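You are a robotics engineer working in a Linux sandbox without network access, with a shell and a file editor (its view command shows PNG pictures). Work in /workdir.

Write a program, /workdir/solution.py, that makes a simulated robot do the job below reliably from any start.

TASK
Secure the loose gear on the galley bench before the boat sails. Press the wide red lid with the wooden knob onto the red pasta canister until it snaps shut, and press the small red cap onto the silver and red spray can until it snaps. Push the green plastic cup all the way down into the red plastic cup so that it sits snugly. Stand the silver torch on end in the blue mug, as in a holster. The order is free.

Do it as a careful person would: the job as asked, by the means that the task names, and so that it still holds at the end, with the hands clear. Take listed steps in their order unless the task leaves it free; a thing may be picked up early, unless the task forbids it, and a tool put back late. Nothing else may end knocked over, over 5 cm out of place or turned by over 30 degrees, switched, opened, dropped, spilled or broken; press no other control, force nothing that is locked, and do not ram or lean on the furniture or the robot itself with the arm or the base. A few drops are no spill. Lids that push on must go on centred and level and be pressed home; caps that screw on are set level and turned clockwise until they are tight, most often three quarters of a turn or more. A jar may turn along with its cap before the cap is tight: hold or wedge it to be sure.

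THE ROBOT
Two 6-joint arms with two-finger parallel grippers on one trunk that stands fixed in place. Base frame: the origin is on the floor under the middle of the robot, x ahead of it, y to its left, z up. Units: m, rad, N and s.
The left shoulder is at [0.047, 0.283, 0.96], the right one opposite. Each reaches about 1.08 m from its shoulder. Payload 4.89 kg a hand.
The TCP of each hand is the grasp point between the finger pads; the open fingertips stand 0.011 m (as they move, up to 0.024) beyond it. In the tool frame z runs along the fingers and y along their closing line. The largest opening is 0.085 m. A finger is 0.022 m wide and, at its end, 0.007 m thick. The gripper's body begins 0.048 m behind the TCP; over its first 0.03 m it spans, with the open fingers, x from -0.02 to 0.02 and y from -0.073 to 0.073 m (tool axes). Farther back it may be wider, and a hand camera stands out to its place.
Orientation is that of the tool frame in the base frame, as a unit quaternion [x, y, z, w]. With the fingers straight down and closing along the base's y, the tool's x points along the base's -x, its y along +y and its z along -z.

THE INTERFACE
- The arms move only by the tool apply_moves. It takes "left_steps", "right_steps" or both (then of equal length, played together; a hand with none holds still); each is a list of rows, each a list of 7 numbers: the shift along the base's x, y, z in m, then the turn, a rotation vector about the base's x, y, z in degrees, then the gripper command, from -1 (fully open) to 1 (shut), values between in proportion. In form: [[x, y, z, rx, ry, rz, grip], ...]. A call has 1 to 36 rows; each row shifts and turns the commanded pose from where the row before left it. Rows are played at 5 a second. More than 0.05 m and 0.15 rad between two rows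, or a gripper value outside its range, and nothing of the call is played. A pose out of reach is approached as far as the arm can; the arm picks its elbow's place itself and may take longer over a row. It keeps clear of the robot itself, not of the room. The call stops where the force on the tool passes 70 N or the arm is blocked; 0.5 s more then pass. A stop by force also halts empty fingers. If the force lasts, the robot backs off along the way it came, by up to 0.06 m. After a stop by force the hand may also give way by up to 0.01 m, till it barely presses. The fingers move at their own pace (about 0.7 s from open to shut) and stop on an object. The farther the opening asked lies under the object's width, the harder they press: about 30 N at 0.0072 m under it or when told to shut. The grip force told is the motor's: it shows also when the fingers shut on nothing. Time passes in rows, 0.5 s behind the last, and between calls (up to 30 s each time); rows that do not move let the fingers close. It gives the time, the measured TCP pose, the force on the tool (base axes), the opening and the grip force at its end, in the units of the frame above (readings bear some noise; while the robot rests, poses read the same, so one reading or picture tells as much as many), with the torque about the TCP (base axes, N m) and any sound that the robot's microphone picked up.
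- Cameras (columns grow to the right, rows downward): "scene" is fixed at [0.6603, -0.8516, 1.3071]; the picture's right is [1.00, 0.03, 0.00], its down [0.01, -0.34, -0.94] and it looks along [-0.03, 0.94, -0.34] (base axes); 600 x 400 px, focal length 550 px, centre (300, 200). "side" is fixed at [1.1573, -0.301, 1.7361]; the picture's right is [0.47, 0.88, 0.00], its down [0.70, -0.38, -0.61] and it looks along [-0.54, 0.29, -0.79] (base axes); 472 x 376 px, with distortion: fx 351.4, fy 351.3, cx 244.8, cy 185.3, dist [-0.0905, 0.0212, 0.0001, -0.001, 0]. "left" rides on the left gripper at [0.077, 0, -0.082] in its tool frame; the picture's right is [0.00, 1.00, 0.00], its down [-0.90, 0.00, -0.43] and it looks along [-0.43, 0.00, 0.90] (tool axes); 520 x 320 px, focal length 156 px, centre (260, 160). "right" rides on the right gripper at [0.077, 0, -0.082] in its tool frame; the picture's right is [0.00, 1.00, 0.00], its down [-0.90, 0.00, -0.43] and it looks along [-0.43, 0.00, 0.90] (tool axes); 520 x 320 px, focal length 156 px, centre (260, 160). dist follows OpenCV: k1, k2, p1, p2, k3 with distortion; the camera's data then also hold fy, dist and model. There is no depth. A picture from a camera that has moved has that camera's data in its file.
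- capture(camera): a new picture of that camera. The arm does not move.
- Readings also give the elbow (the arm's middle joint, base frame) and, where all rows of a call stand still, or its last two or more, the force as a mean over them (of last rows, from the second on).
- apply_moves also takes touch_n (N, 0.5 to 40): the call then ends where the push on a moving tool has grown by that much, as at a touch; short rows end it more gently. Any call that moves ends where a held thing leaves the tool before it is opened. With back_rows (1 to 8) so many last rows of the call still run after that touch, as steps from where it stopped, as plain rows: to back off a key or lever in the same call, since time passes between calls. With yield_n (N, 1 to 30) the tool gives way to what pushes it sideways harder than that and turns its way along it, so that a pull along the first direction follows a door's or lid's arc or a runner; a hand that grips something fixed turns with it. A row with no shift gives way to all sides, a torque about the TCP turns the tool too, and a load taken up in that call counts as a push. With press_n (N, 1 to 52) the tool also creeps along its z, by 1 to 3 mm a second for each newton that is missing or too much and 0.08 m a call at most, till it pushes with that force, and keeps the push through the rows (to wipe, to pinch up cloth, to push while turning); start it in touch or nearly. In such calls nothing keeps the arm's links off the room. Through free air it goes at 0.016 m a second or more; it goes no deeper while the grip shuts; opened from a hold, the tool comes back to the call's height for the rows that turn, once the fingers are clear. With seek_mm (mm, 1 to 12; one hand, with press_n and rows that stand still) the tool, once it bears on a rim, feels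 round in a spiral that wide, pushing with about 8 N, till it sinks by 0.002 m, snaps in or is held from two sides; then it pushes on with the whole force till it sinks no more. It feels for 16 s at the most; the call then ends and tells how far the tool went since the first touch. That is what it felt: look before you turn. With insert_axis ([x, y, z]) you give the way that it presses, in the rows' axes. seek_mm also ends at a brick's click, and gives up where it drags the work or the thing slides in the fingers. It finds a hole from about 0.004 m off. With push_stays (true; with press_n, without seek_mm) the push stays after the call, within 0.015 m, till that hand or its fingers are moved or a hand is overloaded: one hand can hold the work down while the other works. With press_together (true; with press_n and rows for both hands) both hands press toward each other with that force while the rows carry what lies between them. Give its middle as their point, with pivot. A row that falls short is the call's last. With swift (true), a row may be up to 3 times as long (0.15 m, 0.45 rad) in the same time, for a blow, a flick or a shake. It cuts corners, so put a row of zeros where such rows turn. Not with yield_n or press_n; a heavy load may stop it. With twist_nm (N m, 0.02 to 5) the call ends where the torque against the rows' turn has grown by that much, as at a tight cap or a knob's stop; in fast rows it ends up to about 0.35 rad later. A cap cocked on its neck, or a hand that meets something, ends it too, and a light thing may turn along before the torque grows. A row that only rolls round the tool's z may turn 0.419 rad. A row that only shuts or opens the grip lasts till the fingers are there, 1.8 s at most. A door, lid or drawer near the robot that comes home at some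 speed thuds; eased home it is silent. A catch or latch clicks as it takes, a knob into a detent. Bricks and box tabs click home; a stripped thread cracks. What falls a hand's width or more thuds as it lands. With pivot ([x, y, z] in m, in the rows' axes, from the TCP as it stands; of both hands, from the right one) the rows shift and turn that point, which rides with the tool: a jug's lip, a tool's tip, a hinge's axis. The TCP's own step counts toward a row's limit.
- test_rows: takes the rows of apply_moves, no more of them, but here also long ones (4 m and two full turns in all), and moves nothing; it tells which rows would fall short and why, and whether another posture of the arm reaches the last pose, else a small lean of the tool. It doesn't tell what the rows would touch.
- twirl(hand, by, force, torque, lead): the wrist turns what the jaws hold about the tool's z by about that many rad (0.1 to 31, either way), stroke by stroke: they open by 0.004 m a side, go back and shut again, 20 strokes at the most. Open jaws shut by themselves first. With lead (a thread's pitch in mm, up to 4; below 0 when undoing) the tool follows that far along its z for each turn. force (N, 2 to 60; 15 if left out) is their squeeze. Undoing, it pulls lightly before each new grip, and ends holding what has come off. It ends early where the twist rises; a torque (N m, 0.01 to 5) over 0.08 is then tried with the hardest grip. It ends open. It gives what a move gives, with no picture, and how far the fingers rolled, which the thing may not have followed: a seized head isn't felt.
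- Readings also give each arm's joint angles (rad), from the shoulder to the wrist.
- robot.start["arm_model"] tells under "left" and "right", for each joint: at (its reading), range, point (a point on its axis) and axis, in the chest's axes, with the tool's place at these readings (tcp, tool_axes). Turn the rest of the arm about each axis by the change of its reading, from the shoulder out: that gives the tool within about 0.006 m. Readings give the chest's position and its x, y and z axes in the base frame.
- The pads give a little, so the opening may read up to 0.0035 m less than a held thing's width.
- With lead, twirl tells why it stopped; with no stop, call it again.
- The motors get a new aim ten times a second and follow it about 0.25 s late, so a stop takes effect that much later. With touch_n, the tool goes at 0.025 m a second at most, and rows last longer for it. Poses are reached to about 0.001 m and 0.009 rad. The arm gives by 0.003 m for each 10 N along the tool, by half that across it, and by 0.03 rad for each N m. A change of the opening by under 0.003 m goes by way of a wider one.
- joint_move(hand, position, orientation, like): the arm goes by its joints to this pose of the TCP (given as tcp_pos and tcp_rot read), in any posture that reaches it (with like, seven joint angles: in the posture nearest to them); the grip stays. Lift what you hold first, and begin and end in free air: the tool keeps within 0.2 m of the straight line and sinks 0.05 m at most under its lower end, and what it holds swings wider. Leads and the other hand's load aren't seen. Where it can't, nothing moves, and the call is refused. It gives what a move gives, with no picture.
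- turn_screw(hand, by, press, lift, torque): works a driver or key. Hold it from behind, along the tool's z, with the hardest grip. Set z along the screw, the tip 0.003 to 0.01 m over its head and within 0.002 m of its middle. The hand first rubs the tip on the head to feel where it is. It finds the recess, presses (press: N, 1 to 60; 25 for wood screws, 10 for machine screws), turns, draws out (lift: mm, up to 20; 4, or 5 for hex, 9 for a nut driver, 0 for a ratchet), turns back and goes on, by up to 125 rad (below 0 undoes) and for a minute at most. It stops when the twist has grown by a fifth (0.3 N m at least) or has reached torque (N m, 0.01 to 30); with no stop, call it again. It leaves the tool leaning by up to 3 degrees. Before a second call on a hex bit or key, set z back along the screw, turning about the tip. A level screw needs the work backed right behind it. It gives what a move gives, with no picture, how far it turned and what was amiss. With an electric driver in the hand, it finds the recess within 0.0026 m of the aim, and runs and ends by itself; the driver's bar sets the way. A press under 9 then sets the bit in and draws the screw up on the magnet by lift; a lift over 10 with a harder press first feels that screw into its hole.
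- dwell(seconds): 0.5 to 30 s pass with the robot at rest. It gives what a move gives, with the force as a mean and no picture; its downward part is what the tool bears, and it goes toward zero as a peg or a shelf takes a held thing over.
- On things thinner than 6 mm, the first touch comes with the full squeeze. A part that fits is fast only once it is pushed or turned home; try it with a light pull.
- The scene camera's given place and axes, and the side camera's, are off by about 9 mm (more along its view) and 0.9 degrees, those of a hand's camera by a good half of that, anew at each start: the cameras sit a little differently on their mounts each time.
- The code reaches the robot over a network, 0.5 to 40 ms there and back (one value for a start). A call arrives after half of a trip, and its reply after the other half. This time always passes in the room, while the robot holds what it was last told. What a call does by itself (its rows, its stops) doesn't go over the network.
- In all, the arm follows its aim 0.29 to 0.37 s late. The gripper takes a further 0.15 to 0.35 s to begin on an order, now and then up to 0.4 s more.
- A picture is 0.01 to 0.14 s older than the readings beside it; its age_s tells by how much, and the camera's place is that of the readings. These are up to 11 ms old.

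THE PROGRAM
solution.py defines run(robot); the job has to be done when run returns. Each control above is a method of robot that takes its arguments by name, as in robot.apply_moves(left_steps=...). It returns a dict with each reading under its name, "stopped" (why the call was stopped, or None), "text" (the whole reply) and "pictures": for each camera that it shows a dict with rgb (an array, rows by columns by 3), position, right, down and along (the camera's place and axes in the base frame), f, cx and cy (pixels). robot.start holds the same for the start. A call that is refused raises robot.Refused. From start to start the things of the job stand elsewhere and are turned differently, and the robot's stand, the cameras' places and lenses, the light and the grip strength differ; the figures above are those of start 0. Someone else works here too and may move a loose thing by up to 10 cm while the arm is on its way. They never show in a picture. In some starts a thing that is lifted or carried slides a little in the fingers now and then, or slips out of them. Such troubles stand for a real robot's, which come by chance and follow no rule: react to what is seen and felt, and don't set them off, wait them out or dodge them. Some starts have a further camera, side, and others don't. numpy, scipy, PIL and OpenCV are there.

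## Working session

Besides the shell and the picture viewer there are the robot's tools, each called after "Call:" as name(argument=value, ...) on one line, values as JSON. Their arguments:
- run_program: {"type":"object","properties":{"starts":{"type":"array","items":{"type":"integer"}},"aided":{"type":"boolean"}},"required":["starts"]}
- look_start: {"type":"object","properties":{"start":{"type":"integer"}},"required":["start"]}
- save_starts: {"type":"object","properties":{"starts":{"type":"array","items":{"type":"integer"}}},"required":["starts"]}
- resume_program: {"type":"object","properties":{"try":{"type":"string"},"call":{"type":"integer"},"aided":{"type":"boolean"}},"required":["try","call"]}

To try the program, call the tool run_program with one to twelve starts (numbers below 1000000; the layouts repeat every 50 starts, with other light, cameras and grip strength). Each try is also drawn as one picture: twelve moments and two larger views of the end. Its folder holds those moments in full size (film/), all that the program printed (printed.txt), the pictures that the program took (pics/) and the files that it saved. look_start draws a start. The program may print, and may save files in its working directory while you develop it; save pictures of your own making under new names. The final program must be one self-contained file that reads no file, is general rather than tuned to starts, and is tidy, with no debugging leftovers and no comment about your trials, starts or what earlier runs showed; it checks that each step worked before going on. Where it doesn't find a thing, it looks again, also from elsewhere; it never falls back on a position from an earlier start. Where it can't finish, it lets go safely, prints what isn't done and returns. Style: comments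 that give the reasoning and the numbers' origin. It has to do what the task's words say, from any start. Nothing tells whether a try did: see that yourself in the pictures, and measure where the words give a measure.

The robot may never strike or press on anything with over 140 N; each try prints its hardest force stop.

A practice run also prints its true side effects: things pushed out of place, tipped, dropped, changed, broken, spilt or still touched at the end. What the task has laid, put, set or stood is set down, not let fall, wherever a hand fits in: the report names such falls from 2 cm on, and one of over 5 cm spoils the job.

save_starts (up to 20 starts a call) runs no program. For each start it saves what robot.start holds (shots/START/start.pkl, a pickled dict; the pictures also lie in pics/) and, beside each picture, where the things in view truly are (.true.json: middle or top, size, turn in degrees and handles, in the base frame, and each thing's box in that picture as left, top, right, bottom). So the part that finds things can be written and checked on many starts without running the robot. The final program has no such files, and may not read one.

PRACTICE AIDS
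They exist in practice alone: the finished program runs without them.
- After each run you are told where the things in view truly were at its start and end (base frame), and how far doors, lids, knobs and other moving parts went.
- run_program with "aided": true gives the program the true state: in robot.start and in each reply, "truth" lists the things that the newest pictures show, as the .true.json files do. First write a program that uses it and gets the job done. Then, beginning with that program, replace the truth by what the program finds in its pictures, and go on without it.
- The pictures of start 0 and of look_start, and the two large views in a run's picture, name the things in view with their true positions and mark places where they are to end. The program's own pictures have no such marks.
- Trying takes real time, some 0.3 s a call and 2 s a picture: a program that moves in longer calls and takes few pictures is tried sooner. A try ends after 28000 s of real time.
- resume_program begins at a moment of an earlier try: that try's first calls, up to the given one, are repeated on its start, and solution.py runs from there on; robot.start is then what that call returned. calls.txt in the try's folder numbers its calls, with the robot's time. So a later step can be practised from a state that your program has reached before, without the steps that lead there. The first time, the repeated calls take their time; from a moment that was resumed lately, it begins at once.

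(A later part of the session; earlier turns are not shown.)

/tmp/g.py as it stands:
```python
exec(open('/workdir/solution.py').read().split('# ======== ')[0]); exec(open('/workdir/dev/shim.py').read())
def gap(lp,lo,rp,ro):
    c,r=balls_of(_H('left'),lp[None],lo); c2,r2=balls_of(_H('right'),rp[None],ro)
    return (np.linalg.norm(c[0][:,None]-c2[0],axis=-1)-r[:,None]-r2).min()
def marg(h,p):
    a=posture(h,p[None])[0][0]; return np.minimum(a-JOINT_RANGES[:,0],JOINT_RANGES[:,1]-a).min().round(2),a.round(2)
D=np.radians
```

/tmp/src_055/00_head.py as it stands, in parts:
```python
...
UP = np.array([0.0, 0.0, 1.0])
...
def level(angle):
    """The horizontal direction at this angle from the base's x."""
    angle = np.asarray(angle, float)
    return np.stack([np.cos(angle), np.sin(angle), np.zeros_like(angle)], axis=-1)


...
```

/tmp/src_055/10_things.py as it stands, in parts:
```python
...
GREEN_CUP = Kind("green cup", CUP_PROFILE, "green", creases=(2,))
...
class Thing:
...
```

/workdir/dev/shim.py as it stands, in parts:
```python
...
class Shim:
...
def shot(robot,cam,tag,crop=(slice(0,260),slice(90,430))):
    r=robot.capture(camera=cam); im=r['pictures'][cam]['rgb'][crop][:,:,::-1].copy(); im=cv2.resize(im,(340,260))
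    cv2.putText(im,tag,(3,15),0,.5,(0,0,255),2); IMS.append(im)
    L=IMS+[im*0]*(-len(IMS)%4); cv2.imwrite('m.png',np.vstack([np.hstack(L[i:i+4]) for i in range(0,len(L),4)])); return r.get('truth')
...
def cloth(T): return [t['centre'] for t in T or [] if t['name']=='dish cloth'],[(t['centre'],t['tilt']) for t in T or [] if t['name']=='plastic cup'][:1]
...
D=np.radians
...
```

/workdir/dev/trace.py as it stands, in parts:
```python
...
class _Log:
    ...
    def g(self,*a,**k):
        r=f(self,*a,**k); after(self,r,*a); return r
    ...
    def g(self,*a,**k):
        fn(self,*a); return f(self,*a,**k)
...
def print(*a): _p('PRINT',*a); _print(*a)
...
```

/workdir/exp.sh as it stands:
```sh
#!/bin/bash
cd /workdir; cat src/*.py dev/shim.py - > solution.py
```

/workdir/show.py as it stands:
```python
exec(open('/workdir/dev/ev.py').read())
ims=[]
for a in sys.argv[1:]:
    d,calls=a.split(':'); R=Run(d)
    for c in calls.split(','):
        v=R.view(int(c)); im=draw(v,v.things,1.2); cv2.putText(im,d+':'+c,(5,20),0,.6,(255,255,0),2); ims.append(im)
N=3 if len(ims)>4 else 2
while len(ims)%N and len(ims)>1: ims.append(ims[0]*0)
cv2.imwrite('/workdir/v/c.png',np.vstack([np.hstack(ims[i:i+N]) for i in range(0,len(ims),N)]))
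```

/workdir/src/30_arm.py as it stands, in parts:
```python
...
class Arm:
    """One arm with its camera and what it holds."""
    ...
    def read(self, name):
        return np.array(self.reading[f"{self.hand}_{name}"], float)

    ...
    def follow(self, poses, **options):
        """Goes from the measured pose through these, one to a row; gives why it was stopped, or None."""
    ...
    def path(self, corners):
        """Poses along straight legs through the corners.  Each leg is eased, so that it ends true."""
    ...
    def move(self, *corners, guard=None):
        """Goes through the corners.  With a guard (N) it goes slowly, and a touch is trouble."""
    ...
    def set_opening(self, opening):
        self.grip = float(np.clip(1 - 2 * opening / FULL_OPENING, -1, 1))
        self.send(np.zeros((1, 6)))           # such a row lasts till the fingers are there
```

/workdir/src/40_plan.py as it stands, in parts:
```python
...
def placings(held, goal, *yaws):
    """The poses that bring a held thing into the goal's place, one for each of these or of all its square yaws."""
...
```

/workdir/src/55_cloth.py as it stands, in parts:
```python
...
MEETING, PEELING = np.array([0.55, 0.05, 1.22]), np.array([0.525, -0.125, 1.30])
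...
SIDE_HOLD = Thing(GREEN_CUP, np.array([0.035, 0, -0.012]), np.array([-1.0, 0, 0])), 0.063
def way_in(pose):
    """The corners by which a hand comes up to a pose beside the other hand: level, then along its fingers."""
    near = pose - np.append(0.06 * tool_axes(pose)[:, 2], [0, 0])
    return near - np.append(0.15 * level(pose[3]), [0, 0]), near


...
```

```bash
cd /workdir && for d in 039_start144 040_start144 045_start222 049_start222 051_start222 052_start222; do echo "=== $d"; [ $d = 052_start222 ] && awk '/^def run\(robot\)/{buf=""} {buf=buf"\n"$0} END{print buf}' runs/$d/solution.py | cut -c1-200; cut -c1-140 runs/$d/printed.txt | grep -v "^ \[\|^\[\[" | head -24; done; python3 show.py 057_start244:132 057_start249:138 057_start222:108 057_start224:155
```

```text
=== 039_start144
grasp 0.0795 31.4
best (array([0.859, 0.132, 0.886, 0.698, 0.524]), np.float64(0.7777374281974917), 240)
pin True [-0.    -0.001  0.001]
[-7.5 -3.4 40.6] [ 0.    -0.001  0.   ]
-1/75 -0/75 -2/75 -1/75 -0/75 1/75 -0/75 -0/75 3/75 0/75 -0/75 0/75 1/74 4/74 2/74 3/74 2/74 4/75 3/74 4/74 4/74 6/74 10/74 8/74 15/74 12/74
=== 040_start144
grasp 0.0716 34.4
best (array([0.876, 0.124, 0.886, 0.524, 0.524]), np.float64(1.0000570947420038), 250)
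pin True [-0.001 -0.     0.002]
[-4.5  0.3 36.8] [-0.001 -0.001  0.   ]
13/71 12/71 14/71 16/71 19/72 19/72 22/72 23/72 25/72 28/71 28/72 26/74 25/75 18/76 22/76 24/76 25/77 26/78 25/79 24/79 22/80 22/80 21/81 22
=== 045_start222
before [0.81  0.041 1.214] [0.5 0.  0.2] [0.1, 0.2, -0.3] 0.085 0.0733 ([[0.845, 0.144, 1.259]], [([0.781, 0.149, 1.31], 90)])
at [0.851 0.158 1.217] [-0.5 -4.1  0. ] [0.4, 4.4, -1.2] 0.085 0.0733 ([[0.846, 0.154, 1.26]], [([0.781, 0.151, 1.311], 90)])
shut [0.851 0.158 1.217] [-0.4 -3.7  1.1] [0.8, 4.2, -0.5] 0.0041 0.0733 ([[0.846, 0.157, 1.26]], [([0.781, 0.15, 1.311], 90)])
[ 2.1 -2.7  0.5]
pull 20 [0.832 0.158 1.213] [ 3.  -3.6 -0.7] [-2.5, 3.5, 0.0] 0.0041 0.0733 ([[0.834, 0.156, 1.257]], [([0.78, 0.15, 1.31], 90)])
[ 3.8 -3.7 -0.7]
pull 40 [0.812 0.157 1.211] [ 4.  -4.2 -0.1] [-4.1, 4.3, -0.5] 0.0041 0.0733 ([[0.822, 0.155, 1.254]], [([0.779, 0.15, 1.309], 88)])
[ 4.  -4.4 -0.5]
pull 60 [0.792 0.157 1.208] [ 5.1 -5.1  0.7] [-6.3, 5.3, 1.2] 0.0041 0.0733 ([[0.812, 0.155, 1.246]], [([0.778, 0.151, 1.303], 80)])
[ 6.5 -5.8  0.3]
pull 80 [0.773 0.157 1.205] [ 7.4 -6.3  0. ] [-7.4, 6.4, 2.4] 0.0041 0.0733 ([[0.798, 0.154, 1.234]], [([0.774, 0.152, 1.294], 69)])
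[ 8.5 -6.2 -0.4]
pull 100 [0.753 0.157 1.201] [ 8.4 -4.5  1.3] [-8.7, 4.8, 4.0] 0.0041 0.0733 ([[0.781, 0.153, 1.223]], [([0.769, 0.151, 1.285], 57)])
[13.5 -5.  -0.1]
pull 120 [0.736 0.156 1.198] [22.6 -3.2 -1. ] [-22.2, 2.6, 2.0] 0.0041 0.0733 ([[0.766, 0.152, 1.216]], [([0.76, 0.149, 1.28], 50)])
[31.8 -1.6  0. ]
pull 140 [0.722 0.156 1.198] [39.9 -1.2  0. ] [-39.5, 0.9, 2.8] 0.0041 0.0733 ([[0.753, 0.15, 1.214]], [([0.75, 0.146, 1.279], 45)])
end [0.722 0.156 1.198] [39.9 -1.2  0. ] [-39.5, 0.9, 2.8] 0.0041 0.0733 ([[0.753, 0.15, 1.214]], [([0.75, 0.146, 1.279], 45)])
end [0.722 0.156 1.198] [39.9 -1.2  0. ] [-39.5, 0.9, 2.8] 0.0041 0.0733 ([[0.753, 0.15, 1.214]], [([0.75, 0.146, 1.279], 45)])
=== 049_start222
before [ 0.1  0.1 -0.4] 0.085 0.0733 ([[0.62, 0.092, 1.227]], [([0.621, 0.099, 1.339], 0)])
shut [ 0.9 -0.1  0.1] 0.0043 0.0733 ([[0.624, 0.105, 1.228]], [([0.621, 0.099, 1.339], 0)])
40 -140 [0.6 1.3 0.6] 0.0043 0.0733 ([[0.607, 0.081, 1.239]], [([0.62, 0.098, 1.339], 0)])
70 -110 [4.4 4.8 0.2] 0.0043 0.0733 ([[0.594, 0.058, 1.26]], [([0.619, 0.097, 1.339], 1)])
80 -80 [ 2.8  6.  -6.2] 0.0043 0.0733 ([[0.59, 0.048, 1.285]], [([0.619, 0.096, 1.342], 2)])
80 -60 [  2.9   7.1 -10.9] 0.0043 0.0733 ([[0.588, 0.045, 1.301]], [([0.619, 0.095, 1.344], 2)])
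80 -45 [  4.4   6.1 -13.9] 0.0043 0.0733 ([[0.588, 0.045, 1.315]], [([0.618, 0.095, 1.347], 3)])
80 -30 [  4.5   6.6 -19.3] 0.0045 0.0733 ([[0.588, 0.042, 1.327]], [([0.616, 0.093, 1.35], 5)])
85 -15 [ 1.7  2.  -5. ] 0.0042 0.0733 ([[0.588, 0.038, 1.338]], [([0.615, 0.091, 1.355], 7)])
90 0 [ 1.6  1.2 -5.3] 0.0042 0.0733 ([[0.585, 0.035, 1.348]], [([0.612, 0.089, 1.363], 9)])
95 15 [ 0.9  1.4 -6.9] 0.0042 0.0733 ([[0.584, 0.033, 1.358]], [([0.609, 0.087, 1.371], 11)])
100 30 [ 0.9  0.9 -6.8] 0.0042 0.0733 ([[0.581, 0.031, 1.367]], [([0.607, 0.086, 1.378], 12)])
105 45 [ 1.8  0.7 -6.5] 0.0042 0.0733 ([[0.58, 0.028, 1.376]], [([0.604, 0.084, 1.386], 14)])
110 60 [ 0.9  1.2 -5.6] 0.0042 0.0733 ([[0.578, 0.024, 1.387]], [([0.602, 0.082, 1.395], 16)])
end [ 0.9  1.2 -5.6] 0.0042 0.0733 ([[0.578, 0.025, 1.387]], [([0.602, 0.082, 1.395], 16)])
=== 051_start222
pinch 0.0043
d  40 h -48 yaw -120 | is  40 -46 | out  0.3 up -0.2 side -0.1 | w 0.0043 0.0733 L [-0. -1.  0.] 
d  65 h -25 yaw -120 | is  64 -24 | out  3.4 up  1.4 side  0.3 | w 0.0043 0.0733 L [-1. -1.  0.] 
d  80 h  -5 yaw -120 | is  79  -4 | out  1.3 up  1.0 side  0.5 | w 0.0043 0.0733 L [-0. -1.  0.] 
    round cloth [-0.032 -0.058 -0.009] cup (array([-0.008, -0.013,  0.053]), 16)
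d  80 h   5 yaw -160 | is  80  -1 | out  0.7 up  4.3 side  1.7 | w 0.0043 0.0733 L [-1. -1. -0.] 
d  80 h  10 yaw  -80 | is  76   2 | out 10.6 up  4.1 side -9.7 | w 0.0046 0.0733 L [-6. -3. -1.] 
d  80 h   7 yaw -160 | is  80   1 | out -1.9 up  5.7 side  3.9 | w 0.0041 0.0733 L [0. 0. 0.] 
d  80 h   6 yaw  -80 | is  76   0 | out  9.5 up  2.0 side -6.8 | w 0.0041 0.0733 L [-4. -3. -1.] 
    6 cloth [-0.023 -0.059 -0.005] cup (array([ 0.002, -0.016,  0.052]), 16)
d  80 h   3 yaw -160 | is  80  -1 | out -0.4 up  2.7 side  3.0 | w 0.0041 0.0733 L [-1. -1. -0.] 
d  80 h   9 yaw  -80 | is  76   3 | out  9.9 up  3.0 side -8.9 | w 0.0045 0.0733 L [-5. -3. -0.] 
d  80 h   6 yaw -160 | is  80   2 | out -1.5 up  3.8 side  4.1 | w 0.0039 0.0733 L [ 0. -0.  1.] 
d  80 h   9 yaw  -80 | is  77   3 | out  8.9 up  3.8 side -8.6 | w 0.0042 0.0733 L [-6. -3. -1.] 
    9 cloth [-0.021 -0.06  -0.002] cup (array([ 0.   , -0.016,  0.051]), 16)
d  80 h   6 yaw -160 | is  81   1 | out -2.2 up  4.6 side  4.5 | w 0.0038 0.0733 L [ 0. -0.  1.] 
d  80 h   6 yaw  -80 | is  77   0 | out  9.3 up  3.1 side -8.4 | w 0.0038 0.0733 L [-5. -2. -1.] 
d  80 h   3 yaw -160 | is  79  -1 | out -0.9 up  2.8 side  3.4 | w 0.0038 0.0733 L [-0. -1. -0.] 
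d  80 h   8 yaw  -80 | is  77   3 | out  8.8 up  3.8 side -6.9 | w 0.0038 0.0733 L [-5. -3. -0.] 
    8 cloth [-0.022 -0.06  -0.002] cup (array([ 0.001, -0.016,  0.052]), 16)
d  80 h   5 yaw -160 | is  80   1 | out -1.8 up  5.6 side  4.1 | w 0.0038 0.0733 L [ 1. -1.  1.] 
d  80 h   5 yaw  -80 | is  77   1 | out  8.4 up  2.4 side -6.0 | w 0.0038 0.0733 L [-5. -3. -1.] 
d  80 h   2 yaw -160 | is  80   0 | out -0.7 up  3.8 side  3.4 | w 0.0038 0.0733 L [-0. -1.  0.] 
d  80 h   5 yaw  -80 | is  76   2 | out  8.2 up  2.8 side -7.3 | w 0.0038 0.0733 L [-5. -3.  0.] 
=== 052_start222

def run(robot):
    P=Peel(robot,lyaw=-30)
    P.go(.04,-.048); P.go(.065,-.025); P.go(.08,0); P.go(.08,.02); P.pic('round')
    h=.02; top=0
    while h<.09:
        h+=.008; F=P.go(.08,h); top=max(top,F)
        if F>30 or (top>10 and F<.5*top): break
    P.pic('dropped')
    for y in (-50,-70,-90,-120): P.go(.08,h,y)
    P.pic('turned')
    for k in range(12):
        h+=.01; F=P.go(.08,h)
        if k%3==2: P.pic('%d'%(h*1000))
        if F>15: break
    for k in range(6):
        if P.go(P.cmd[0]+.015,h)>8: break
    P.pic('away')
pinch 0.0041
d  40 h -48 yaw  -30 | is  39 -47 | out  0.9 up -0.5 side  0.2 | w 0.0041 0.0733 L [-0. -1. -1.] 
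d  65 h -25 yaw  -30 | is  63 -24 | out  5.4 up -0.6 side -0.7 | w 0.0041 0.0733 L [-1. -2. -1.] 
d  80 h   0 yaw  -30 | is  77  -1 | out  8.9 up  3.3 side  1.1 | w 0.0041 0.0733 L [-2. -3.  2.] 
d  80 h  20 yaw  -30 | is  77  17 | out  7.5 up  7.7 side -0.0 | w 0.0041 0.0733 L [-1. -2.  4.] 
    round cloth [-0.03  -0.054  0.003] cup (array([-0.001, -0.004,  0.055]), 2)
d  80 h  28 yaw  -30 | is  77  24 | out  6.5 up  9.5 side -0.9 | w 0.0041 0.0733 L [-2. -2.  5.] 
d  80 h  36 yaw  -30 | is  77  31 | out  6.7 up 10.6 side -0.6 | w 0.0041 0.0733 L [-2. -2.  6.] 
d  80 h  44 yaw  -30 | is  78  39 | out  5.5 up 13.0 side  0.3 | w 0.0041 0.0733 L [-2. -2.  6.] 
d  80 h  52 yaw  -30 | is  77  45 | out  5.7 up 17.0 side -0.2 | w 0.0041 0.0733 L [-2. -2.  8.] 
d  80 h  60 yaw  -30 | is  77  54 | out  4.8 up 14.1 side -2.7 | w 0.0041 0.0733 L [-2. -1.  7.] 
d  80 h  68 yaw  -30 | is  78  61 | out  5.7 up 17.4 side -2.7 | w 0.0041 0.0733 L [-2. -2.  9.] 
d  80 h  76 yaw  -30 | is  77  67 | out  6.4 up 21.9 side -2.2 | w 0.0041 0.0733 L [-3. -1. 11.] 
d  80 h  84 yaw  -30 | is  77  75 | out  3.0 up 21.6 side -7.0 | w 0.0041 0.0739 L [-3. -1. 11.] 
d  80 h  92 yaw  -30 | is  77  82 | out  2.0 up 25.2 side -7.1 | w 0.0041 0.0743 L [-4.  0. 12.] 
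    dropped cloth [-0.028 -0.062  0.063] cup (array([ 0.001, -0.012,  0.072]), 23)
d  80 h  92 yaw  -50 | is  79  87 | out  0.1 up 25.1 side -3.1 | w 0.0041 0.0747 L [-2.  0. 12.] 
d  80 h  92 yaw  -70 | is  81  93 | out -2.9 up 11.1 side -4.7 | w 0.0041 0.0720 L [-1.  2.  6.] 
d  80 h  92 yaw  -90 | is  83  97 | out -8.8 up  5.2 side  7.8 | w 0.0041 0.0718 L [4. 2. 2.] 
d  80 h  92 yaw -120 | is  84 101 | out -10.7 up -4.5 side 16.7 | w 0.0034 0.0718 L [ 7.  2. -1.] 
    turned cloth [-0.051 -0.063  0.086] cup (array([-0.002, -0.024,  0.079]), 61)
d  80 h 102 yaw -120 | is  84 108 | out -11.6 up  3.8 side 17.1 | w 0.0042 0.0718 L [5. 3. 1.] 
d  95 h 102 yaw -120 | is  95 107 | out  1.2 up  1.7 side 12.3 | w 0.0039 0.0718 L [ 3. -1.  1.] 
    away cloth [-0.054 -0.072  0.091] cup (array([-0.007, -0.027,  0.082]), 62)
```

View /workdir/v/c.png

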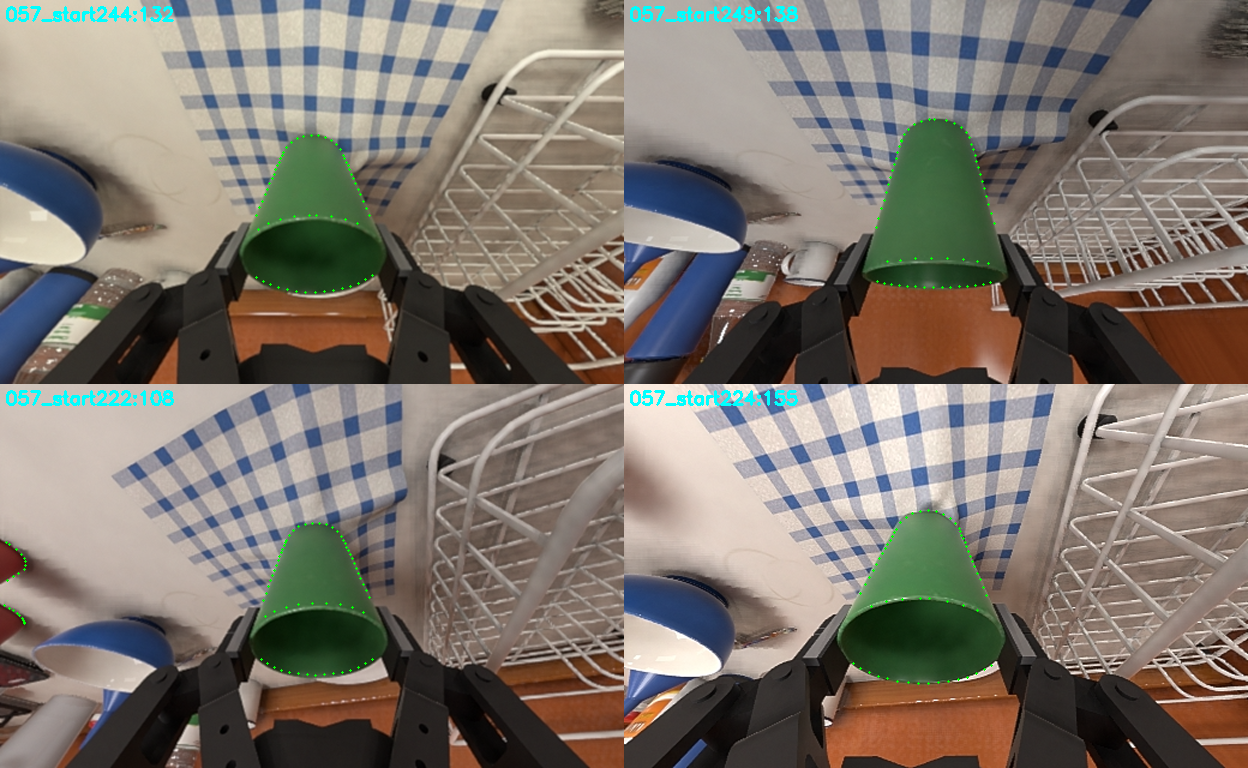

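```bash
cd /workdir && cat >> dev/shim.py <<'E'
class Peel3:
    def __init__(s,robot):
        s.robot=robot=Shim(robot); s.L,s.R=Arm(robot,'left'),Arm(robot,'right'); s.R.grip=1.0
        s.a,s.b,s.foot=level(D(45)),level(D(-45)),PEELING.copy(); s.lean=75
    def lp(s,along,down,ahead=0): return np.array([*(s.foot+along*s.a-down*UP+ahead*s.b),D(-45),D(s.lean)])
    def pinch(s,along,down,ahead=0):
        L=s.L; p=s.lp(along,down,ahead); L.move(way_in(p)[1]); L.move(p,guard=8); L.set_opening(0); print('pinch',along,down,ahead,'w',L.opening)
    def out(s):
        L=s.L; L.set_opening(.085); L.move(way_in(L.pose)[1])
    def go(s,along,down,ahead=0,guard=6):
        st=s.L.follow(s.L.path([s.lp(along,down,ahead)]),touch_n=guard); s.R.reading=s.L.reading
        F=s.L.read('wrist_force'); o=s.L.tcp-s.foot
        print(' to %3d %3d | is %3d %3d | along %4.1f down %4.1f side %4.1f | w %.4f %.4f'%(along*1000,down*1000,o@s.a*1000,-o[2]*1000,-F@s.a,F[2],F@s.b,s.L.opening,s.R.opening),(st or '')[30:60])
        return st
    def pic(s,tag,cam='right'):
        T=shot(s.robot,cam,tag,(slice(20,320),slice(90,430))); c,g=cloth(T); M=np.array([s.a,-UP,s.b])
        print('   ',tag,'cloth',c and (M@(np.array(c[0])-s.foot)*1000).round(),'cup',g and ((M@(np.array(g[0][0])-s.foot)*1000).round(),g[0][1]))
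E
./exp.sh <<'E'
def run(robot):
    P=Peel3(robot); P.pic('start')
    for k,down in enumerate((.13,.11,.15)):
        P.pinch(0,down); P.pic('pinched %d'%(down*1000))
        st=P.go(0,down+.04,0,3); P.pic('taut')
        d=(P.foot-P.L.tcp)[2]
        P.go(.03,.07,-.015)
        for al in np.arange(.06,.3,.03):
            st=P.go(al,.07 if al<.08 else .06,-.015 if al<.08 else -.005,6)
            if st: break
        P.pic('end'); 
        if not st: break
        P.go(.03,.07,-.015,20); P.go(0,d,0,4); P.out(); P.pic('out','left')
E
```

```text
(no output)
```

Call:
resume_program(try="057_start244", call=146, aided=true)

```text
start 244: the program ran to its end; ended at 446 s after 51 calls; force stops 0; side effects: beaker is still touched; picture: runs/058_start244/film.png
truly, at the start (base frame, m): canister middle [0.789, -0.22, 0.927], turned 144.0 degrees; penetrating oil can middle [0.563, 0.201, 0.941], turned 150.0 degrees; plastic cup middle [0.916, 0.229, 0.911], turned -151.0 degrees; spare beaker top [0.761, -0.053, 0.864], turned -178.0 degrees; torch middle [0.653, 0.003, 0.882], turned 92.0 degrees; mug blue top [0.563, -0.186, 0.864], turned 92.0 degrees; enamel mug middle [0.562, -0.171, 0.9], turned 92.0 degrees
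truly, at the end (base frame, m): canister middle [0.789, -0.22, 0.927], turned 144.0 degrees; penetrating oil can middle [0.563, 0.201, 0.941], turned 149.0 degrees; plastic cup middle [0.561, -0.087, 1.298], turned 146.0 degrees; spare beaker top [0.761, -0.053, 0.864], turned -178.0 degrees; torch middle [0.564, -0.189, 0.946], turned 110.0 degrees; dish cloth middle [0.537, -0.114, 1.186]; enamel mug middle [0.562, -0.171, 0.9], turned 92.0 degrees; lid middle [0.563, 0.201, 1.013], turned -111.0 degrees; lid middle [0.789, -0.22, 1.003], turned -80.0 degrees; plastic cup middle [0.761, -0.053, 0.91], turned -178.0 degrees
truly, parts that move: top drawer unit drawer slides from 0 (shut) to 475 (open) mm: 0 at the start, 0 to 0 on the way, 0 at the end; spray bottle trigger turns from 0 (shut) to 20 (open) degrees: -0 at the start, -0 to -0 on the way, -0 at the end; second drawer unit drawer slides from 0 (shut) to 475 (open) mm: 0 at the start, 0 to 0 on the way, 0 at the end; third drawer unit drawer slides from 0 (shut) to 475 (open) mm: 0 at the start, 0 to 0 on the way, 0 at the end; pan locker door turns from 0 (shut) to 108 (open) degrees: 0 at the start, 0 to 0 on the way, 0 at the end
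47.,  1., -1.]), 90)
 to   0 170 | is   0 146 | along -0.4 down  0.7 side  0.2 | w 0.0051 0.0648 the force on the tool changed 
    taut cloth [ 1. 98.  6.] cup (array([47.,  3., -1.]), 87)
 to  30  70 | is  29  69 | along -0.2 down -0.2 side  0.1 | w 0.0051 0.0648 
 to  60  70 | is  60  70 | along  0.1 down -0.6 side -0.3 | w 0.0051 0.0648 
 to  90  60 | is  89  59 | along  2.2 down -0.7 side  0.8 | w 0.0051 0.0648 
 to 120  60 | is 115  60 | along  5.4 down -0.4 side  0.5 | w 0.0051 0.0648 the force on the tool changed 
    end cloth [77. 61. -1.] cup (array([50.,  0., -2.]), 65)
 to  30  70 | is  31  69 | along -1.3 down  0.0 side -0.1 | w 0.0043 0.0648 
 to   0 146 | is   0 147 | along  0.4 down  0.0 side -0.8 | w 0.0043 0.0648 
    out cloth [ 14. 108.  -3.] cup (array([49.,  1., -1.]), 65)
pinch 0 0.11 0 w 0.0029
    pinched 110 cloth [  3. 106.   6.] cup (array([49.,  1., -1.]), 65)
 to   0 150 | is   0 120 | along -0.1 down  0.8 side  0.3 | w 0.0029 0.0648 the force on the tool changed 
    taut cloth [  4. 113.   7.] cup (array([49.,  2., -1.]), 65)
 to  30  70 | is  29  70 | along -0.6 down  0.1 side  0.1 | w 0.0029 0.0648 
 to  60  70 | is  60  69 | along  1.5 down  0.7 side -0.2 | w 0.0029 0.0648 
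 to  90  60 | is  79  63 | along  1.3 down  0.0 side -0.2 | w 0.0029 0.0648 the force on the tool changed 
    end cloth [68. 70. -1.] cup (array([52.,  1., -1.]), 65)
 to  30  70 | is  29  70 | along -0.2 down -0.4 side -0.4 | w 0.0029 0.0648 
 to   0 120 | is   0 118 | along -0.1 down  1.3 side -2.0 | w 0.0029 0.0648 
    out cloth [ 18. 112.   0.] cup (array([51.,  2., -1.]), 65)
pinch 0 0.15 0 w 0.0032
    pinched 150 cloth [  8. 111.   4.] cup (array([51.,  2., -1.]), 65)
 to   0 190 | is   0 157 | along -0.6 down  1.3 side -0.6 | w 0.0032 0.0646 the force on the tool changed 
    taut cloth [ 11. 116.   4.] cup (array([52.,  3., -1.]), 65)
 to  30  70 | is  29  70 | along -0.5 down -1.2 side  0.1 | w 0.0032 0.0646 
 to  60  70 | is  59  70 | along  0.2 down -0.3 side  0.8 | w 0.0032 0.0646 
 to  90  60 | is  90  60 | along  1.0 down  0.3 side -1.1 | w 0.0032 0.0646 
 to 120  60 | is 113  60 | along  3.9 down -1.3 side  0.4 | w 0.0032 0.0646 the force on the tool changed 
    end cloth [82. 58. -0.] cup (array([54.,  2., -1.]), 64)
 to  30  70 | is  31  69 | along -0.8 down -1.8 side -0.5 | w 0.0032 0.0646 
 to   0 157 | is   0 157 | along -0.8 down  2.8 side -0.7 | w 0.0026 0.0646 
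    out cloth [ 16. 114.   1.] cup (array([52.,  2., -1.]), 64)
```

View /workdir/runs/058_start244/m.png

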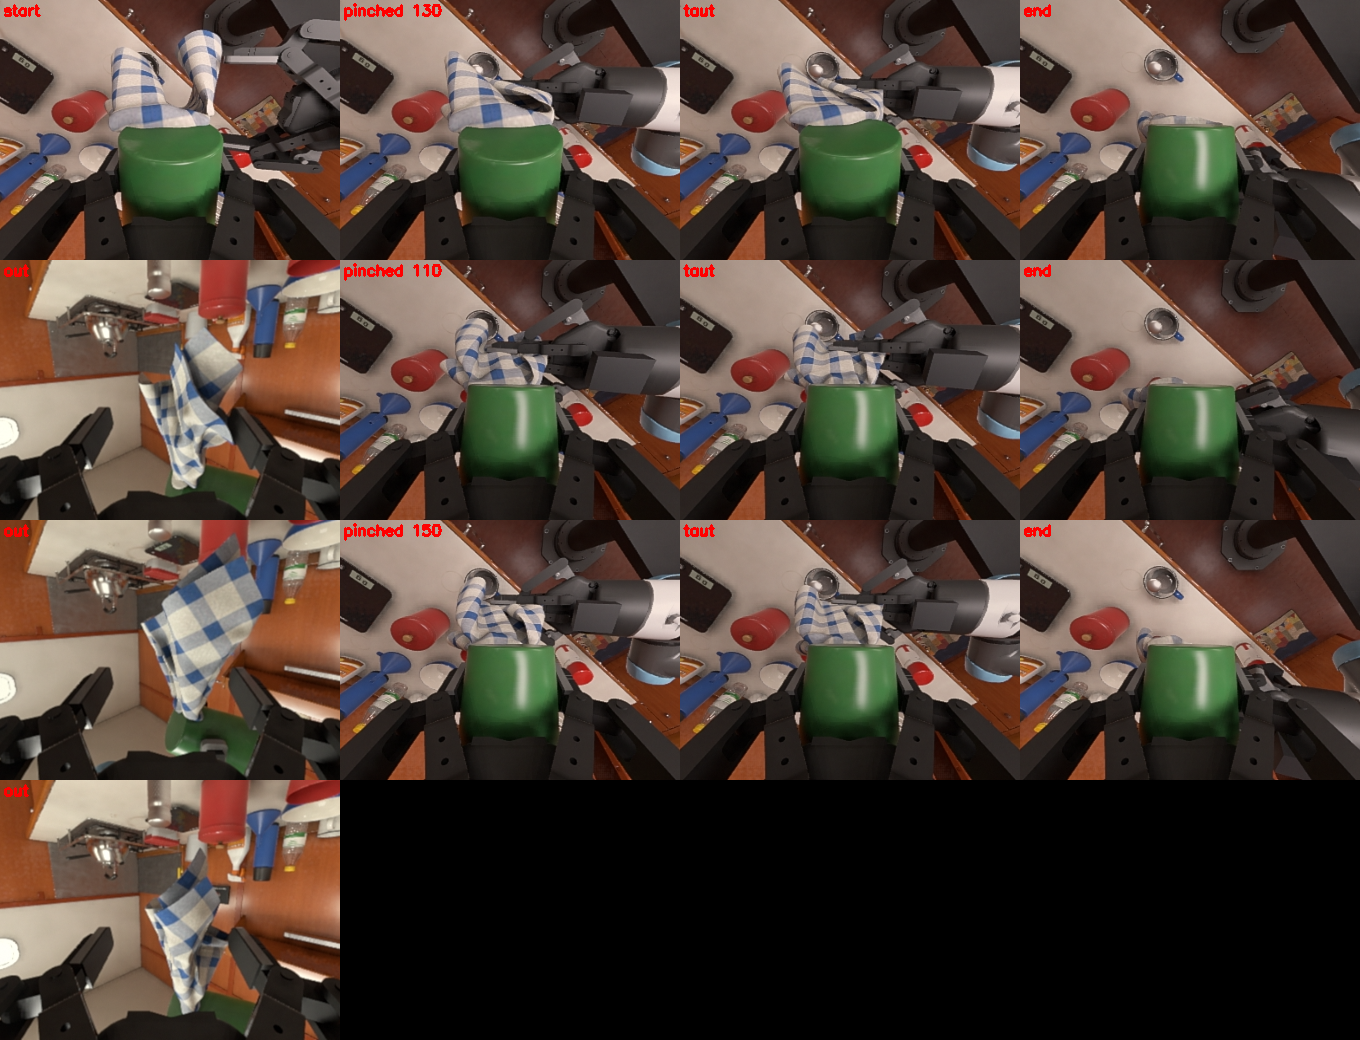

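```bash
cd /workdir && ./exp.sh <<'E'
def run(robot):
    P=Peel3(robot)
    for k,down in enumerate((.13,.15)):
        P.pinch(0,down)
        st=P.go(0,down+.04,0,3); P.pic('taut')
        d=(P.foot-P.L.tcp)[2]
        P.go(.03,.07,-.015); P.go(.07,.065,-.015)
        for al,dn in ((.09,.05),(.105,.035),(.12,.025),(.135,.018),(.15,.012),(.17,.004),(.19,-.004),(.21,-.012),(.24,-.02),(.27,-.02)):
            st=P.go(al,dn,-.005,10); P.pic('%d'%(al*1000))
            if st: break
        if not st: break
        P.go(.11,.05,-.015,20); P.go(.03,.07,-.015,20); P.go(0,d,0,4); P.out(); P.pic('out','left')
E
python3 - <<'E'
exec(open('/tmp/g.py').read())
a,b=level(D(45)),level(D(-45)); foot=PEELING
Q=placings(SIDE_HOLD[0],Thing(GREEN_CUP,foot,a),D(45))[0]; print(Q)
for al,dn in ((.03,.07),(.07,.065),(.09,.05),(.105,.035),(.12,.025),(.135,.018),(.15,.012),(.17,.004),(.21,-.012)):
    p=np.array([*(foot+al*a-dn*UP-.005*b),D(-45),D(75)]); print(al,dn,round(gap(p,0.004,Q,.063),3),marg('left',p)[0])
for l in (0,-15,-25,-35): q=Q.copy(); q[4]=D(l); print(l,marg('right',q))
E
```

```text
[ 0.55  -0.1    1.288  0.785  0.   ]
0.03 0.07 0.015 0.85
0.07 0.065 0.011 0.85
0.09 0.05 -0.002 0.88
0.105 0.035 -0.002 0.85
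0.12 0.025 0.004 0.82
0.135 0.018 0.014 0.79
0.15 0.012 0.026 0.76
0.17 0.004 0.045 0.73
0.21 -0.012 0.077 0.66
0 (np.float64(0.64), array([ 0.35,  0.27,  0.89,  1.15,  1.57, -0.44]))
-15 (np.float64(0.23), array([ 0.39,  0.51,  0.48,  0.75,  1.67, -0.38]))
-25 (np.float64(nan), array([ 0.41,   nan,   nan,   nan,  1.73, -0.34]))
-35 (np.float64(nan), array([ 0.43,   nan,   nan,   nan,  1.77, -0.29]))
```

Call:
resume_program(try="057_start244", call=146, aided=true)

```text
start 244: the program ran to its end; ended at 424 s after 49 calls; force stops 0; side effects: dish cloth was pushed out of place; beaker is still touched; dish cloth is still touched; picture: runs/059_start244/film.png
truly, at the start (base frame, m): canister middle [0.789, -0.22, 0.927], turned 144.0 degrees; penetrating oil can middle [0.563, 0.201, 0.941], turned 150.0 degrees; plastic cup middle [0.916, 0.229, 0.911], turned -151.0 degrees; spare beaker top [0.761, -0.053, 0.864], turned -178.0 degrees; torch middle [0.653, 0.003, 0.882], turned 92.0 degrees; mug blue top [0.563, -0.186, 0.864], turned 92.0 degrees; enamel mug middle [0.562, -0.171, 0.9], turned 92.0 degrees
truly, at the end (base frame, m): canister middle [0.789, -0.22, 0.927], turned 144.0 degrees; penetrating oil can middle [0.563, 0.201, 0.941], turned 149.0 degrees; plastic cup middle [0.575, -0.074, 1.304], turned 162.0 degrees; spare beaker top [0.761, -0.053, 0.864], turned -178.0 degrees; torch middle [0.564, -0.189, 0.946], turned 110.0 degrees; dish cloth middle [0.693, 0.051, 1.302]; lid middle [0.563, 0.201, 1.013], turned -111.0 degrees; lid middle [0.789, -0.22, 1.003], turned -80.0 degrees; enamel mug middle [0.562, -0.171, 0.9], turned 92.0 degrees; plastic cup middle [0.761, -0.053, 0.91], turned -178.0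 degrees
0.0046 0.0650 
 to  90  50 | is  89  51 | along  4.5 down -5.2 side -1.6 | w 0.0046 0.0650 
    90 cloth [55. 49. -0.] cup (array([47., -1., -1.]), 86)
 to 105  35 | is 104  35 | along  6.2 down -6.1 side -1.2 | w 0.0046 0.0653 
    105 cloth [72. 41. -1.] cup (array([49., -2., -1.]), 68)
 to 120  25 | is 111  31 | along  4.8 down -2.2 side  0.1 | w 0.0046 0.0655 the force on the tool changed 
    120 cloth [79. 38. -1.] cup (array([52., -6.,  0.]), 66)
 to 110  50 | is 110  48 | along  2.5 down -0.6 side  0.8 | w 0.0046 0.0643 
 to  30  70 | is  31  70 | along -0.2 down -0.3 side  0.5 | w 0.0046 0.0643 
 to   0 146 | is   0 146 | along  0.4 down  0.8 side  0.1 | w 0.0045 0.0643 
    out cloth [ 18. 104.  -4.] cup (array([52., -4., -1.]), 66)
pinch 0 0.15 0 w 0.0025
 to   0 190 | is   1 167 | along  0.6 down  2.0 side  0.1 | w 0.0025 0.0643 the force on the tool changed 
    taut cloth [  9. 111.   5.] cup (array([51., -2.,  0.]), 66)
 to  30  70 | is  29  70 | along  0.3 down -0.8 side  0.1 | w 0.0025 0.0643 
 to  70  65 | is  70  65 | along -0.2 down -1.7 side -0.2 | w 0.0025 0.0643 
 to  90  50 | is  89  49 | along  0.8 down -3.4 side -1.3 | w 0.0025 0.0643 
    90 cloth [63. 51. -1.] cup (array([51., -4.,  0.]), 66)
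 to 105  35 | is 104  34 | along  1.6 down -2.3 side -0.8 | w 0.0025 0.0643 
    105 cloth [73. 42.  1.] cup (array([51., -4.,  0.]), 66)
 to 120  25 | is 119  25 | along  3.0 down -5.5 side -0.8 | w 0.0025 0.0643 
    120 cloth [82. 36. -0.] cup (array([52., -5.,  0.]), 64)
 to 135  18 | is 133  18 | along  7.7 down -8.0 side -1.8 | w 0.0025 0.0643 
    135 cloth [92. 31. -0.] cup (array([53., -7.,  1.]), 63)
 to 150  12 | is 148  11 | along 11.7 down -8.2 side -0.6 | w 0.0025 0.0643 
    150 cloth [102.  25.  -0.] cup (array([54., -7., -1.]), 63)
 to 170   4 | is 171   2 | along  7.9 down -5.5 side  2.4 | w 0.0025 0.0618 
    170 cloth [129.  21.  -1.] cup (array([64., -8., -1.]), 44)
 to 190  -4 | is 188  -3 | along 10.0 down -5.8 side  2.8 | w 0.0025 0.0611 
    190 cloth [144.  13.  -1.] cup (array([68., -9., -1.]), 39)
 to 210 -12 | is 209 -12 | along 11.4 down -4.2 side  1.5 | w 0.0025 0.0611 
    210 cloth [161.   1.   0.] cup (array([68., -9., -1.]), 40)
 to 240 -20 | is 240 -20 | along  9.0 down -3.4 side  2.3 | w 0.0025 0.0598 
    240 cloth [190. -11.   0.] cup (array([71., -7., -1.]), 43)
 to 270 -20 | is 273 -20 | along  0.2 down -0.3 side  1.1 | w 0.0025 0.0595 
    270 cloth [243.  -2.  -6.] cup (array([71., -4., -1.]), 49)
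```

View /workdir/runs/059_start244/m.png

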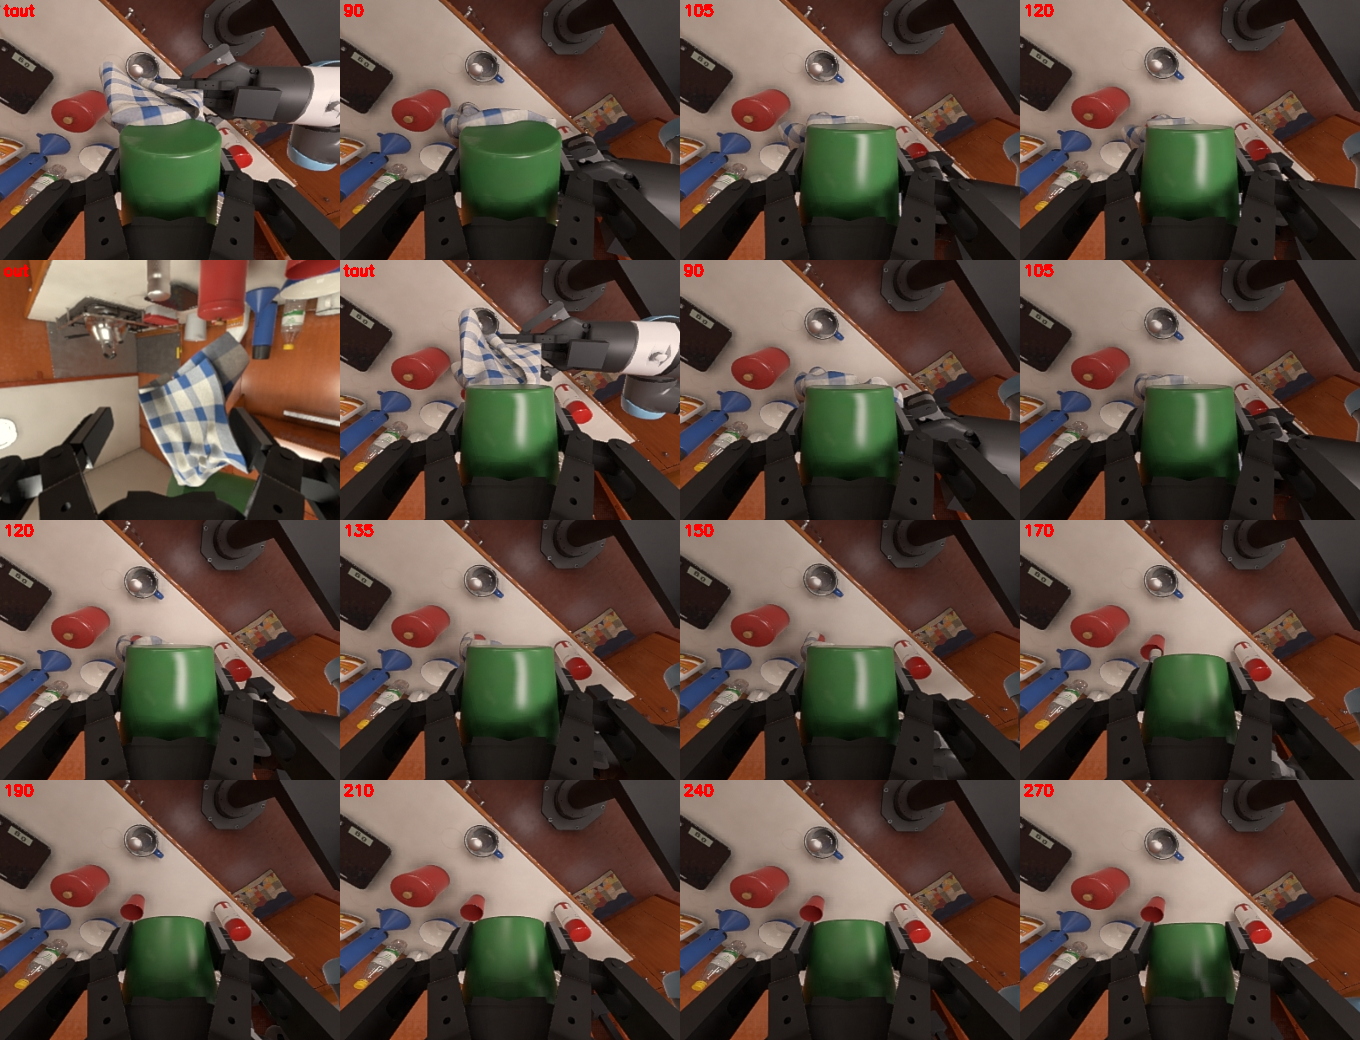

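```bash
cd /workdir && head -12 runs/059_start244/printed.txt; ls runs/059_start244/film runs/059_start244/pics | head -60
```

```text
pinch 0 0.13 0 w 0.0046
 to   0 170 | is   0 146 | along -0.1 down  1.5 side  0.1 | w 0.0046 0.0650 the force on the tool changed 
    taut cloth [ 1. 98.  6.] cup (array([47.,  3., -1.]), 86)
 to  30  70 | is  29  70 | along -0.8 down -0.6 side -0.5 | w 0.0046 0.0650 
 to  70  65 | is  70  64 | along  0.2 down -0.4 side  0.4 | w 0.0046 0.0650 
 to  90  50 | is  89  51 | along  4.5 down -5.2 side -1.6 | w 0.0046 0.0650 
    90 cloth [55. 49. -0.] cup (array([47., -1., -1.]), 86)
 to 105  35 | is 104  35 | along  6.2 down -6.1 side -1.2 | w 0.0046 0.0653 
    105 cloth [72. 41. -1.] cup (array([49., -2., -1.]), 68)
 to 120  25 | is 111  31 | along  4.8 down -2.2 side  0.1 | w 0.0046 0.0655 the force on the tool changed 
    120 cloth [79. 38. -1.] cup (array([52., -6.,  0.]), 66)
 to 110  50 | is 110  48 | along  2.5 down -0.6 side  0.8 | w 0.0046 0.0643 
runs/059_start244/film:
00_348s.png
01_348s.png
02_368s.png
03_368s.png
04_368s.png
05_389s.png
06_389s.png
07_410s.png
08_410s.png
09_410s.png
10_424s.png
11_424s.png

runs/059_start244/pics:
178_left.json
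178_left.png
180_left.json
180_left.png
181_right.json
181_right.png
186_right.json
186_right.png
191_right.json
191_right.png
193_right.json
193_right.png
195_right.json
195_right.png
201_left.json
201_left.png
207_right.json
207_right.png
211_right.json
211_right.png
213_right.json
213_right.png
216_right.json
216_right.png
218_right.json
218_right.png
220_right.json
220_right.png
222_right.json
222_right.png
224_right.json
224_right.png
226_right.json
226_right.png
228_right.json
228_right.png
230_right.json
230_right.png
```

```bash
cd /workdir && cat >> dev/shim.py <<'E'
class Peel4(Peel3):
    """from the moment when the left hand holds the cup upright at MEETING"""
    def __init__(s,robot,h=.035,back=0.001,most=.04):
        super().__init__(robot); L,R=s.L,s.R; L.grip=1.0; R.set_opening(.085)
        P=MEETING+h*UP
        def rp(d): return np.array([*(P+d*s.a),D(45),D(90)])
        R.move(*way_in(rp(0.012))); st=R.follow(R.path([rp(most)]),touch_n=2); d=(R.tcp-P)@s.a; print('touch',bool(st),'%.4f'%d); s.pic('in')
        if st: R.move(rp(d-back))
        R.set_opening(0); d=(R.tcp-P)@s.a; print('deep %.4f'%d,'w',R.opening,'f',R.read('grasp_force'),R.read('wrist_force')); s.pic('shut')
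        L.set_opening(.085); L.reading=R.robot.dwell(seconds=.5); L.move(*way_in(L.pose)[::-1]); R.reading=L.reading; print('w',R.opening)
        R.move(np.array([*(s.foot+h*s.a-d*UP),D(45),0])); s.pic('level')
        L.move(*way_in(s.lp(0,.12))); s.pic('level','left')
E
./exp.sh <<'E'
def run(robot):
    P=Peel4(robot)
    for k,down in enumerate((.15,.16)):
        P.pinch(0,down)
        st=P.go(0,down+.04,0,3); P.pic('taut')
        d=(P.foot-P.L.tcp)[2]
        P.go(.02,.085,-.015); P.go(.08,.08,-.015)
        for al,dn in ((.105,.055),(.12,.048),(.135,.045),(.15,.042),(.17,.04),(.19,.037),(.21,.035),(.24,.03),(.27,.03),(.3,.03)):
            st=P.go(al,dn,-.005,12); P.pic('%d'%(al*1000))
            if st: break
        if not st: break
        P.go(.11,.07,-.015,20); P.go(.03,.085,-.015,20); P.go(0,d,0,4); P.out(); P.pic('out','left')
E
```

```text
(no output)
```

Call:
resume_program(try="057_start244", call=136, aided=true)

```text
start 244: the program ran to its end; ended at 425 s after 67 calls; force stops 0; side effects: dish cloth was pushed out of place; beaker is still touched; dish cloth is still touched; picture: runs/060_start244/film.png
truly, at the start (base frame, m): canister middle [0.789, -0.22, 0.927], turned 144.0 degrees; penetrating oil can middle [0.563, 0.201, 0.941], turned 150.0 degrees; plastic cup middle [0.916, 0.229, 0.911], turned -151.0 degrees; spare beaker top [0.761, -0.053, 0.864], turned -178.0 degrees; torch middle [0.653, 0.003, 0.882], turned 92.0 degrees; mug blue top [0.563, -0.186, 0.864], turned 92.0 degrees; enamel mug middle [0.562, -0.171, 0.9], turned 92.0 degrees
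truly, at the end (base frame, m): canister middle [0.789, -0.22, 0.927], turned 144.0 degrees; penetrating oil can middle [0.563, 0.201, 0.941], turned 149.0 degrees; plastic cup middle [0.571, -0.08, 1.301], turned 156.0 degrees; spare beaker top [0.761, -0.053, 0.864], turned -178.0 degrees; torch middle [0.564, -0.189, 0.946], turned 110.0 degrees; dish cloth middle [0.711, 0.079, 1.236]; lid middle [0.563, 0.201, 1.013], turned -111.0 degrees; lid middle [0.789, -0.22, 1.003], turned -80.0 degrees; plastic cup middle [0.761, -0.053, 0.91], turned -178.0 degrees; enamel mug middle [0.562, -0.171, 0.9], turned 92.0 degrees
truly, parts that move: top drawer unit drawer slides from 0 (shut) to 475 (open) mm: 0 at the start, 0 to 0 on the way, 0 at the end; spray bottle trigger turns from 0 (shut) to 20 (open) degrees: -0 at the start, -0 to -0 on the way, -0 at the end; second drawer unit drawer slides from 0 (shut) to 475 (open) mm: 0 at the start, 0 to 0 on the way, 0 at the end; third drawer unit drawer slides from 0 (shut) to 475 (open) mm: 0 at the start, 0 to 0 on the way, 0 at the end; pan locker door turns from 0 (shut) to 108 (open) degrees: 0 at the start, 0 to 0 on the way, 0 at the end
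., -1., -1.]), 88)
 to 135  45 | is 134  45 | along  6.2 down -0.8 side -1.1 | w 0.0027 0.0661 
    135 cloth [70. 41. -1.] cup (array([47., -1.,  0.]), 87)
 to 150  42 | is 146  42 | along 14.3 down -2.3 side -1.3 | w 0.0031 0.0661 
    150 cloth [76. 39. -1.] cup (array([49., -2.,  0.]), 87)
 to 170  40 | is 156  40 | along 10.3 down -1.3 side -1.5 | w 0.0038 0.0661 the force on the tool changed 
    170 cloth [83. 38. -1.] cup (array([54., -2.,  1.]), 85)
 to 110  70 | is 113  69 | along  0.1 down  0.0 side  0.3 | w 0.0028 0.0661 
 to  30  85 | is  29  86 | along  0.8 down -0.4 side -0.3 | w 0.0028 0.0661 
 to   0 170 | is   0 170 | along -0.8 down  0.6 side -0.2 | w 0.0028 0.0661 
    out cloth [10. 95.  0.] cup (array([52., -2.,  0.]), 85)
pinch 0 0.16 0 w 0.0024
 to   0 200 | is   0 179 | along -0.2 down  1.5 side -0.2 | w 0.0024 0.0654 the force on the tool changed 
    taut cloth [  4. 103.   7.] cup (array([52.,  0.,  1.]), 84)
 to  20  85 | is  19  84 | along  0.4 down  0.4 side  0.3 | w 0.0024 0.0661 
 to  80  80 | is  80  80 | along  0.5 down  0.1 side -0.4 | w 0.0024 0.0661 
 to 105  55 | is 104  54 | along  0.8 down -1.3 side -0.0 | w 0.0024 0.0661 
    105 cloth [65. 48.  1.] cup (array([52., -1.,  1.]), 84)
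 to 120  48 | is 119  48 | along  0.2 down -0.6 side  0.1 | w 0.0024 0.0661 
    120 cloth [72. 44.  3.] cup (array([52., -1.,  1.]), 84)
 to 135  45 | is 135  44 | along  1.9 down  0.0 side  0.2 | w 0.0024 0.0661 
    135 cloth [78. 42.  1.] cup (array([53., -1.,  1.]), 84)
 to 150  42 | is 147  41 | along  9.0 down -2.4 side  0.2 | w 0.0024 0.0661 
    150 cloth [83. 39. -0.] cup (array([54., -2.,  1.]), 84)
 to 170  40 | is 167  41 | along 13.7 down -1.2 side -0.3 | w 0.0029 0.0651 
    170 cloth [96. 39.  1.] cup (array([59., -2.,  1.]), 76)
 to 190  37 | is 190  36 | along 11.4 down -2.1 side  1.2 | w 0.0029 0.0644 
    190 cloth [113.  40.   6.] cup (array([62., -2.,  1.]), 69)
 to 210  35 | is 212  34 | along  2.5 down  0.4 side  0.4 | w 0.0026 0.0631 
    210 cloth [141.  40.   6.] cup (array([64., -1.,  1.]), 58)
 to 240  30 | is 240  29 | along  5.7 down  0.0 side -0.2 | w 0.0026 0.0631 
    240 cloth [165.  30.   6.] cup (array([65., -1., -0.]), 58)
 to 270  30 | is 270  29 | along  1.6 down -0.9 side -0.1 | w 0.0026 0.0631 
    270 cloth [201.  26.   7.] cup (array([64., -1.,  1.]), 58)
 to 300  30 | is 300  30 | along -0.1 down -1.3 side  0.2 | w 0.0026 0.0631 
    300 cloth [276.  64. -13.] cup (array([64., -1.,  1.]), 58)
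```

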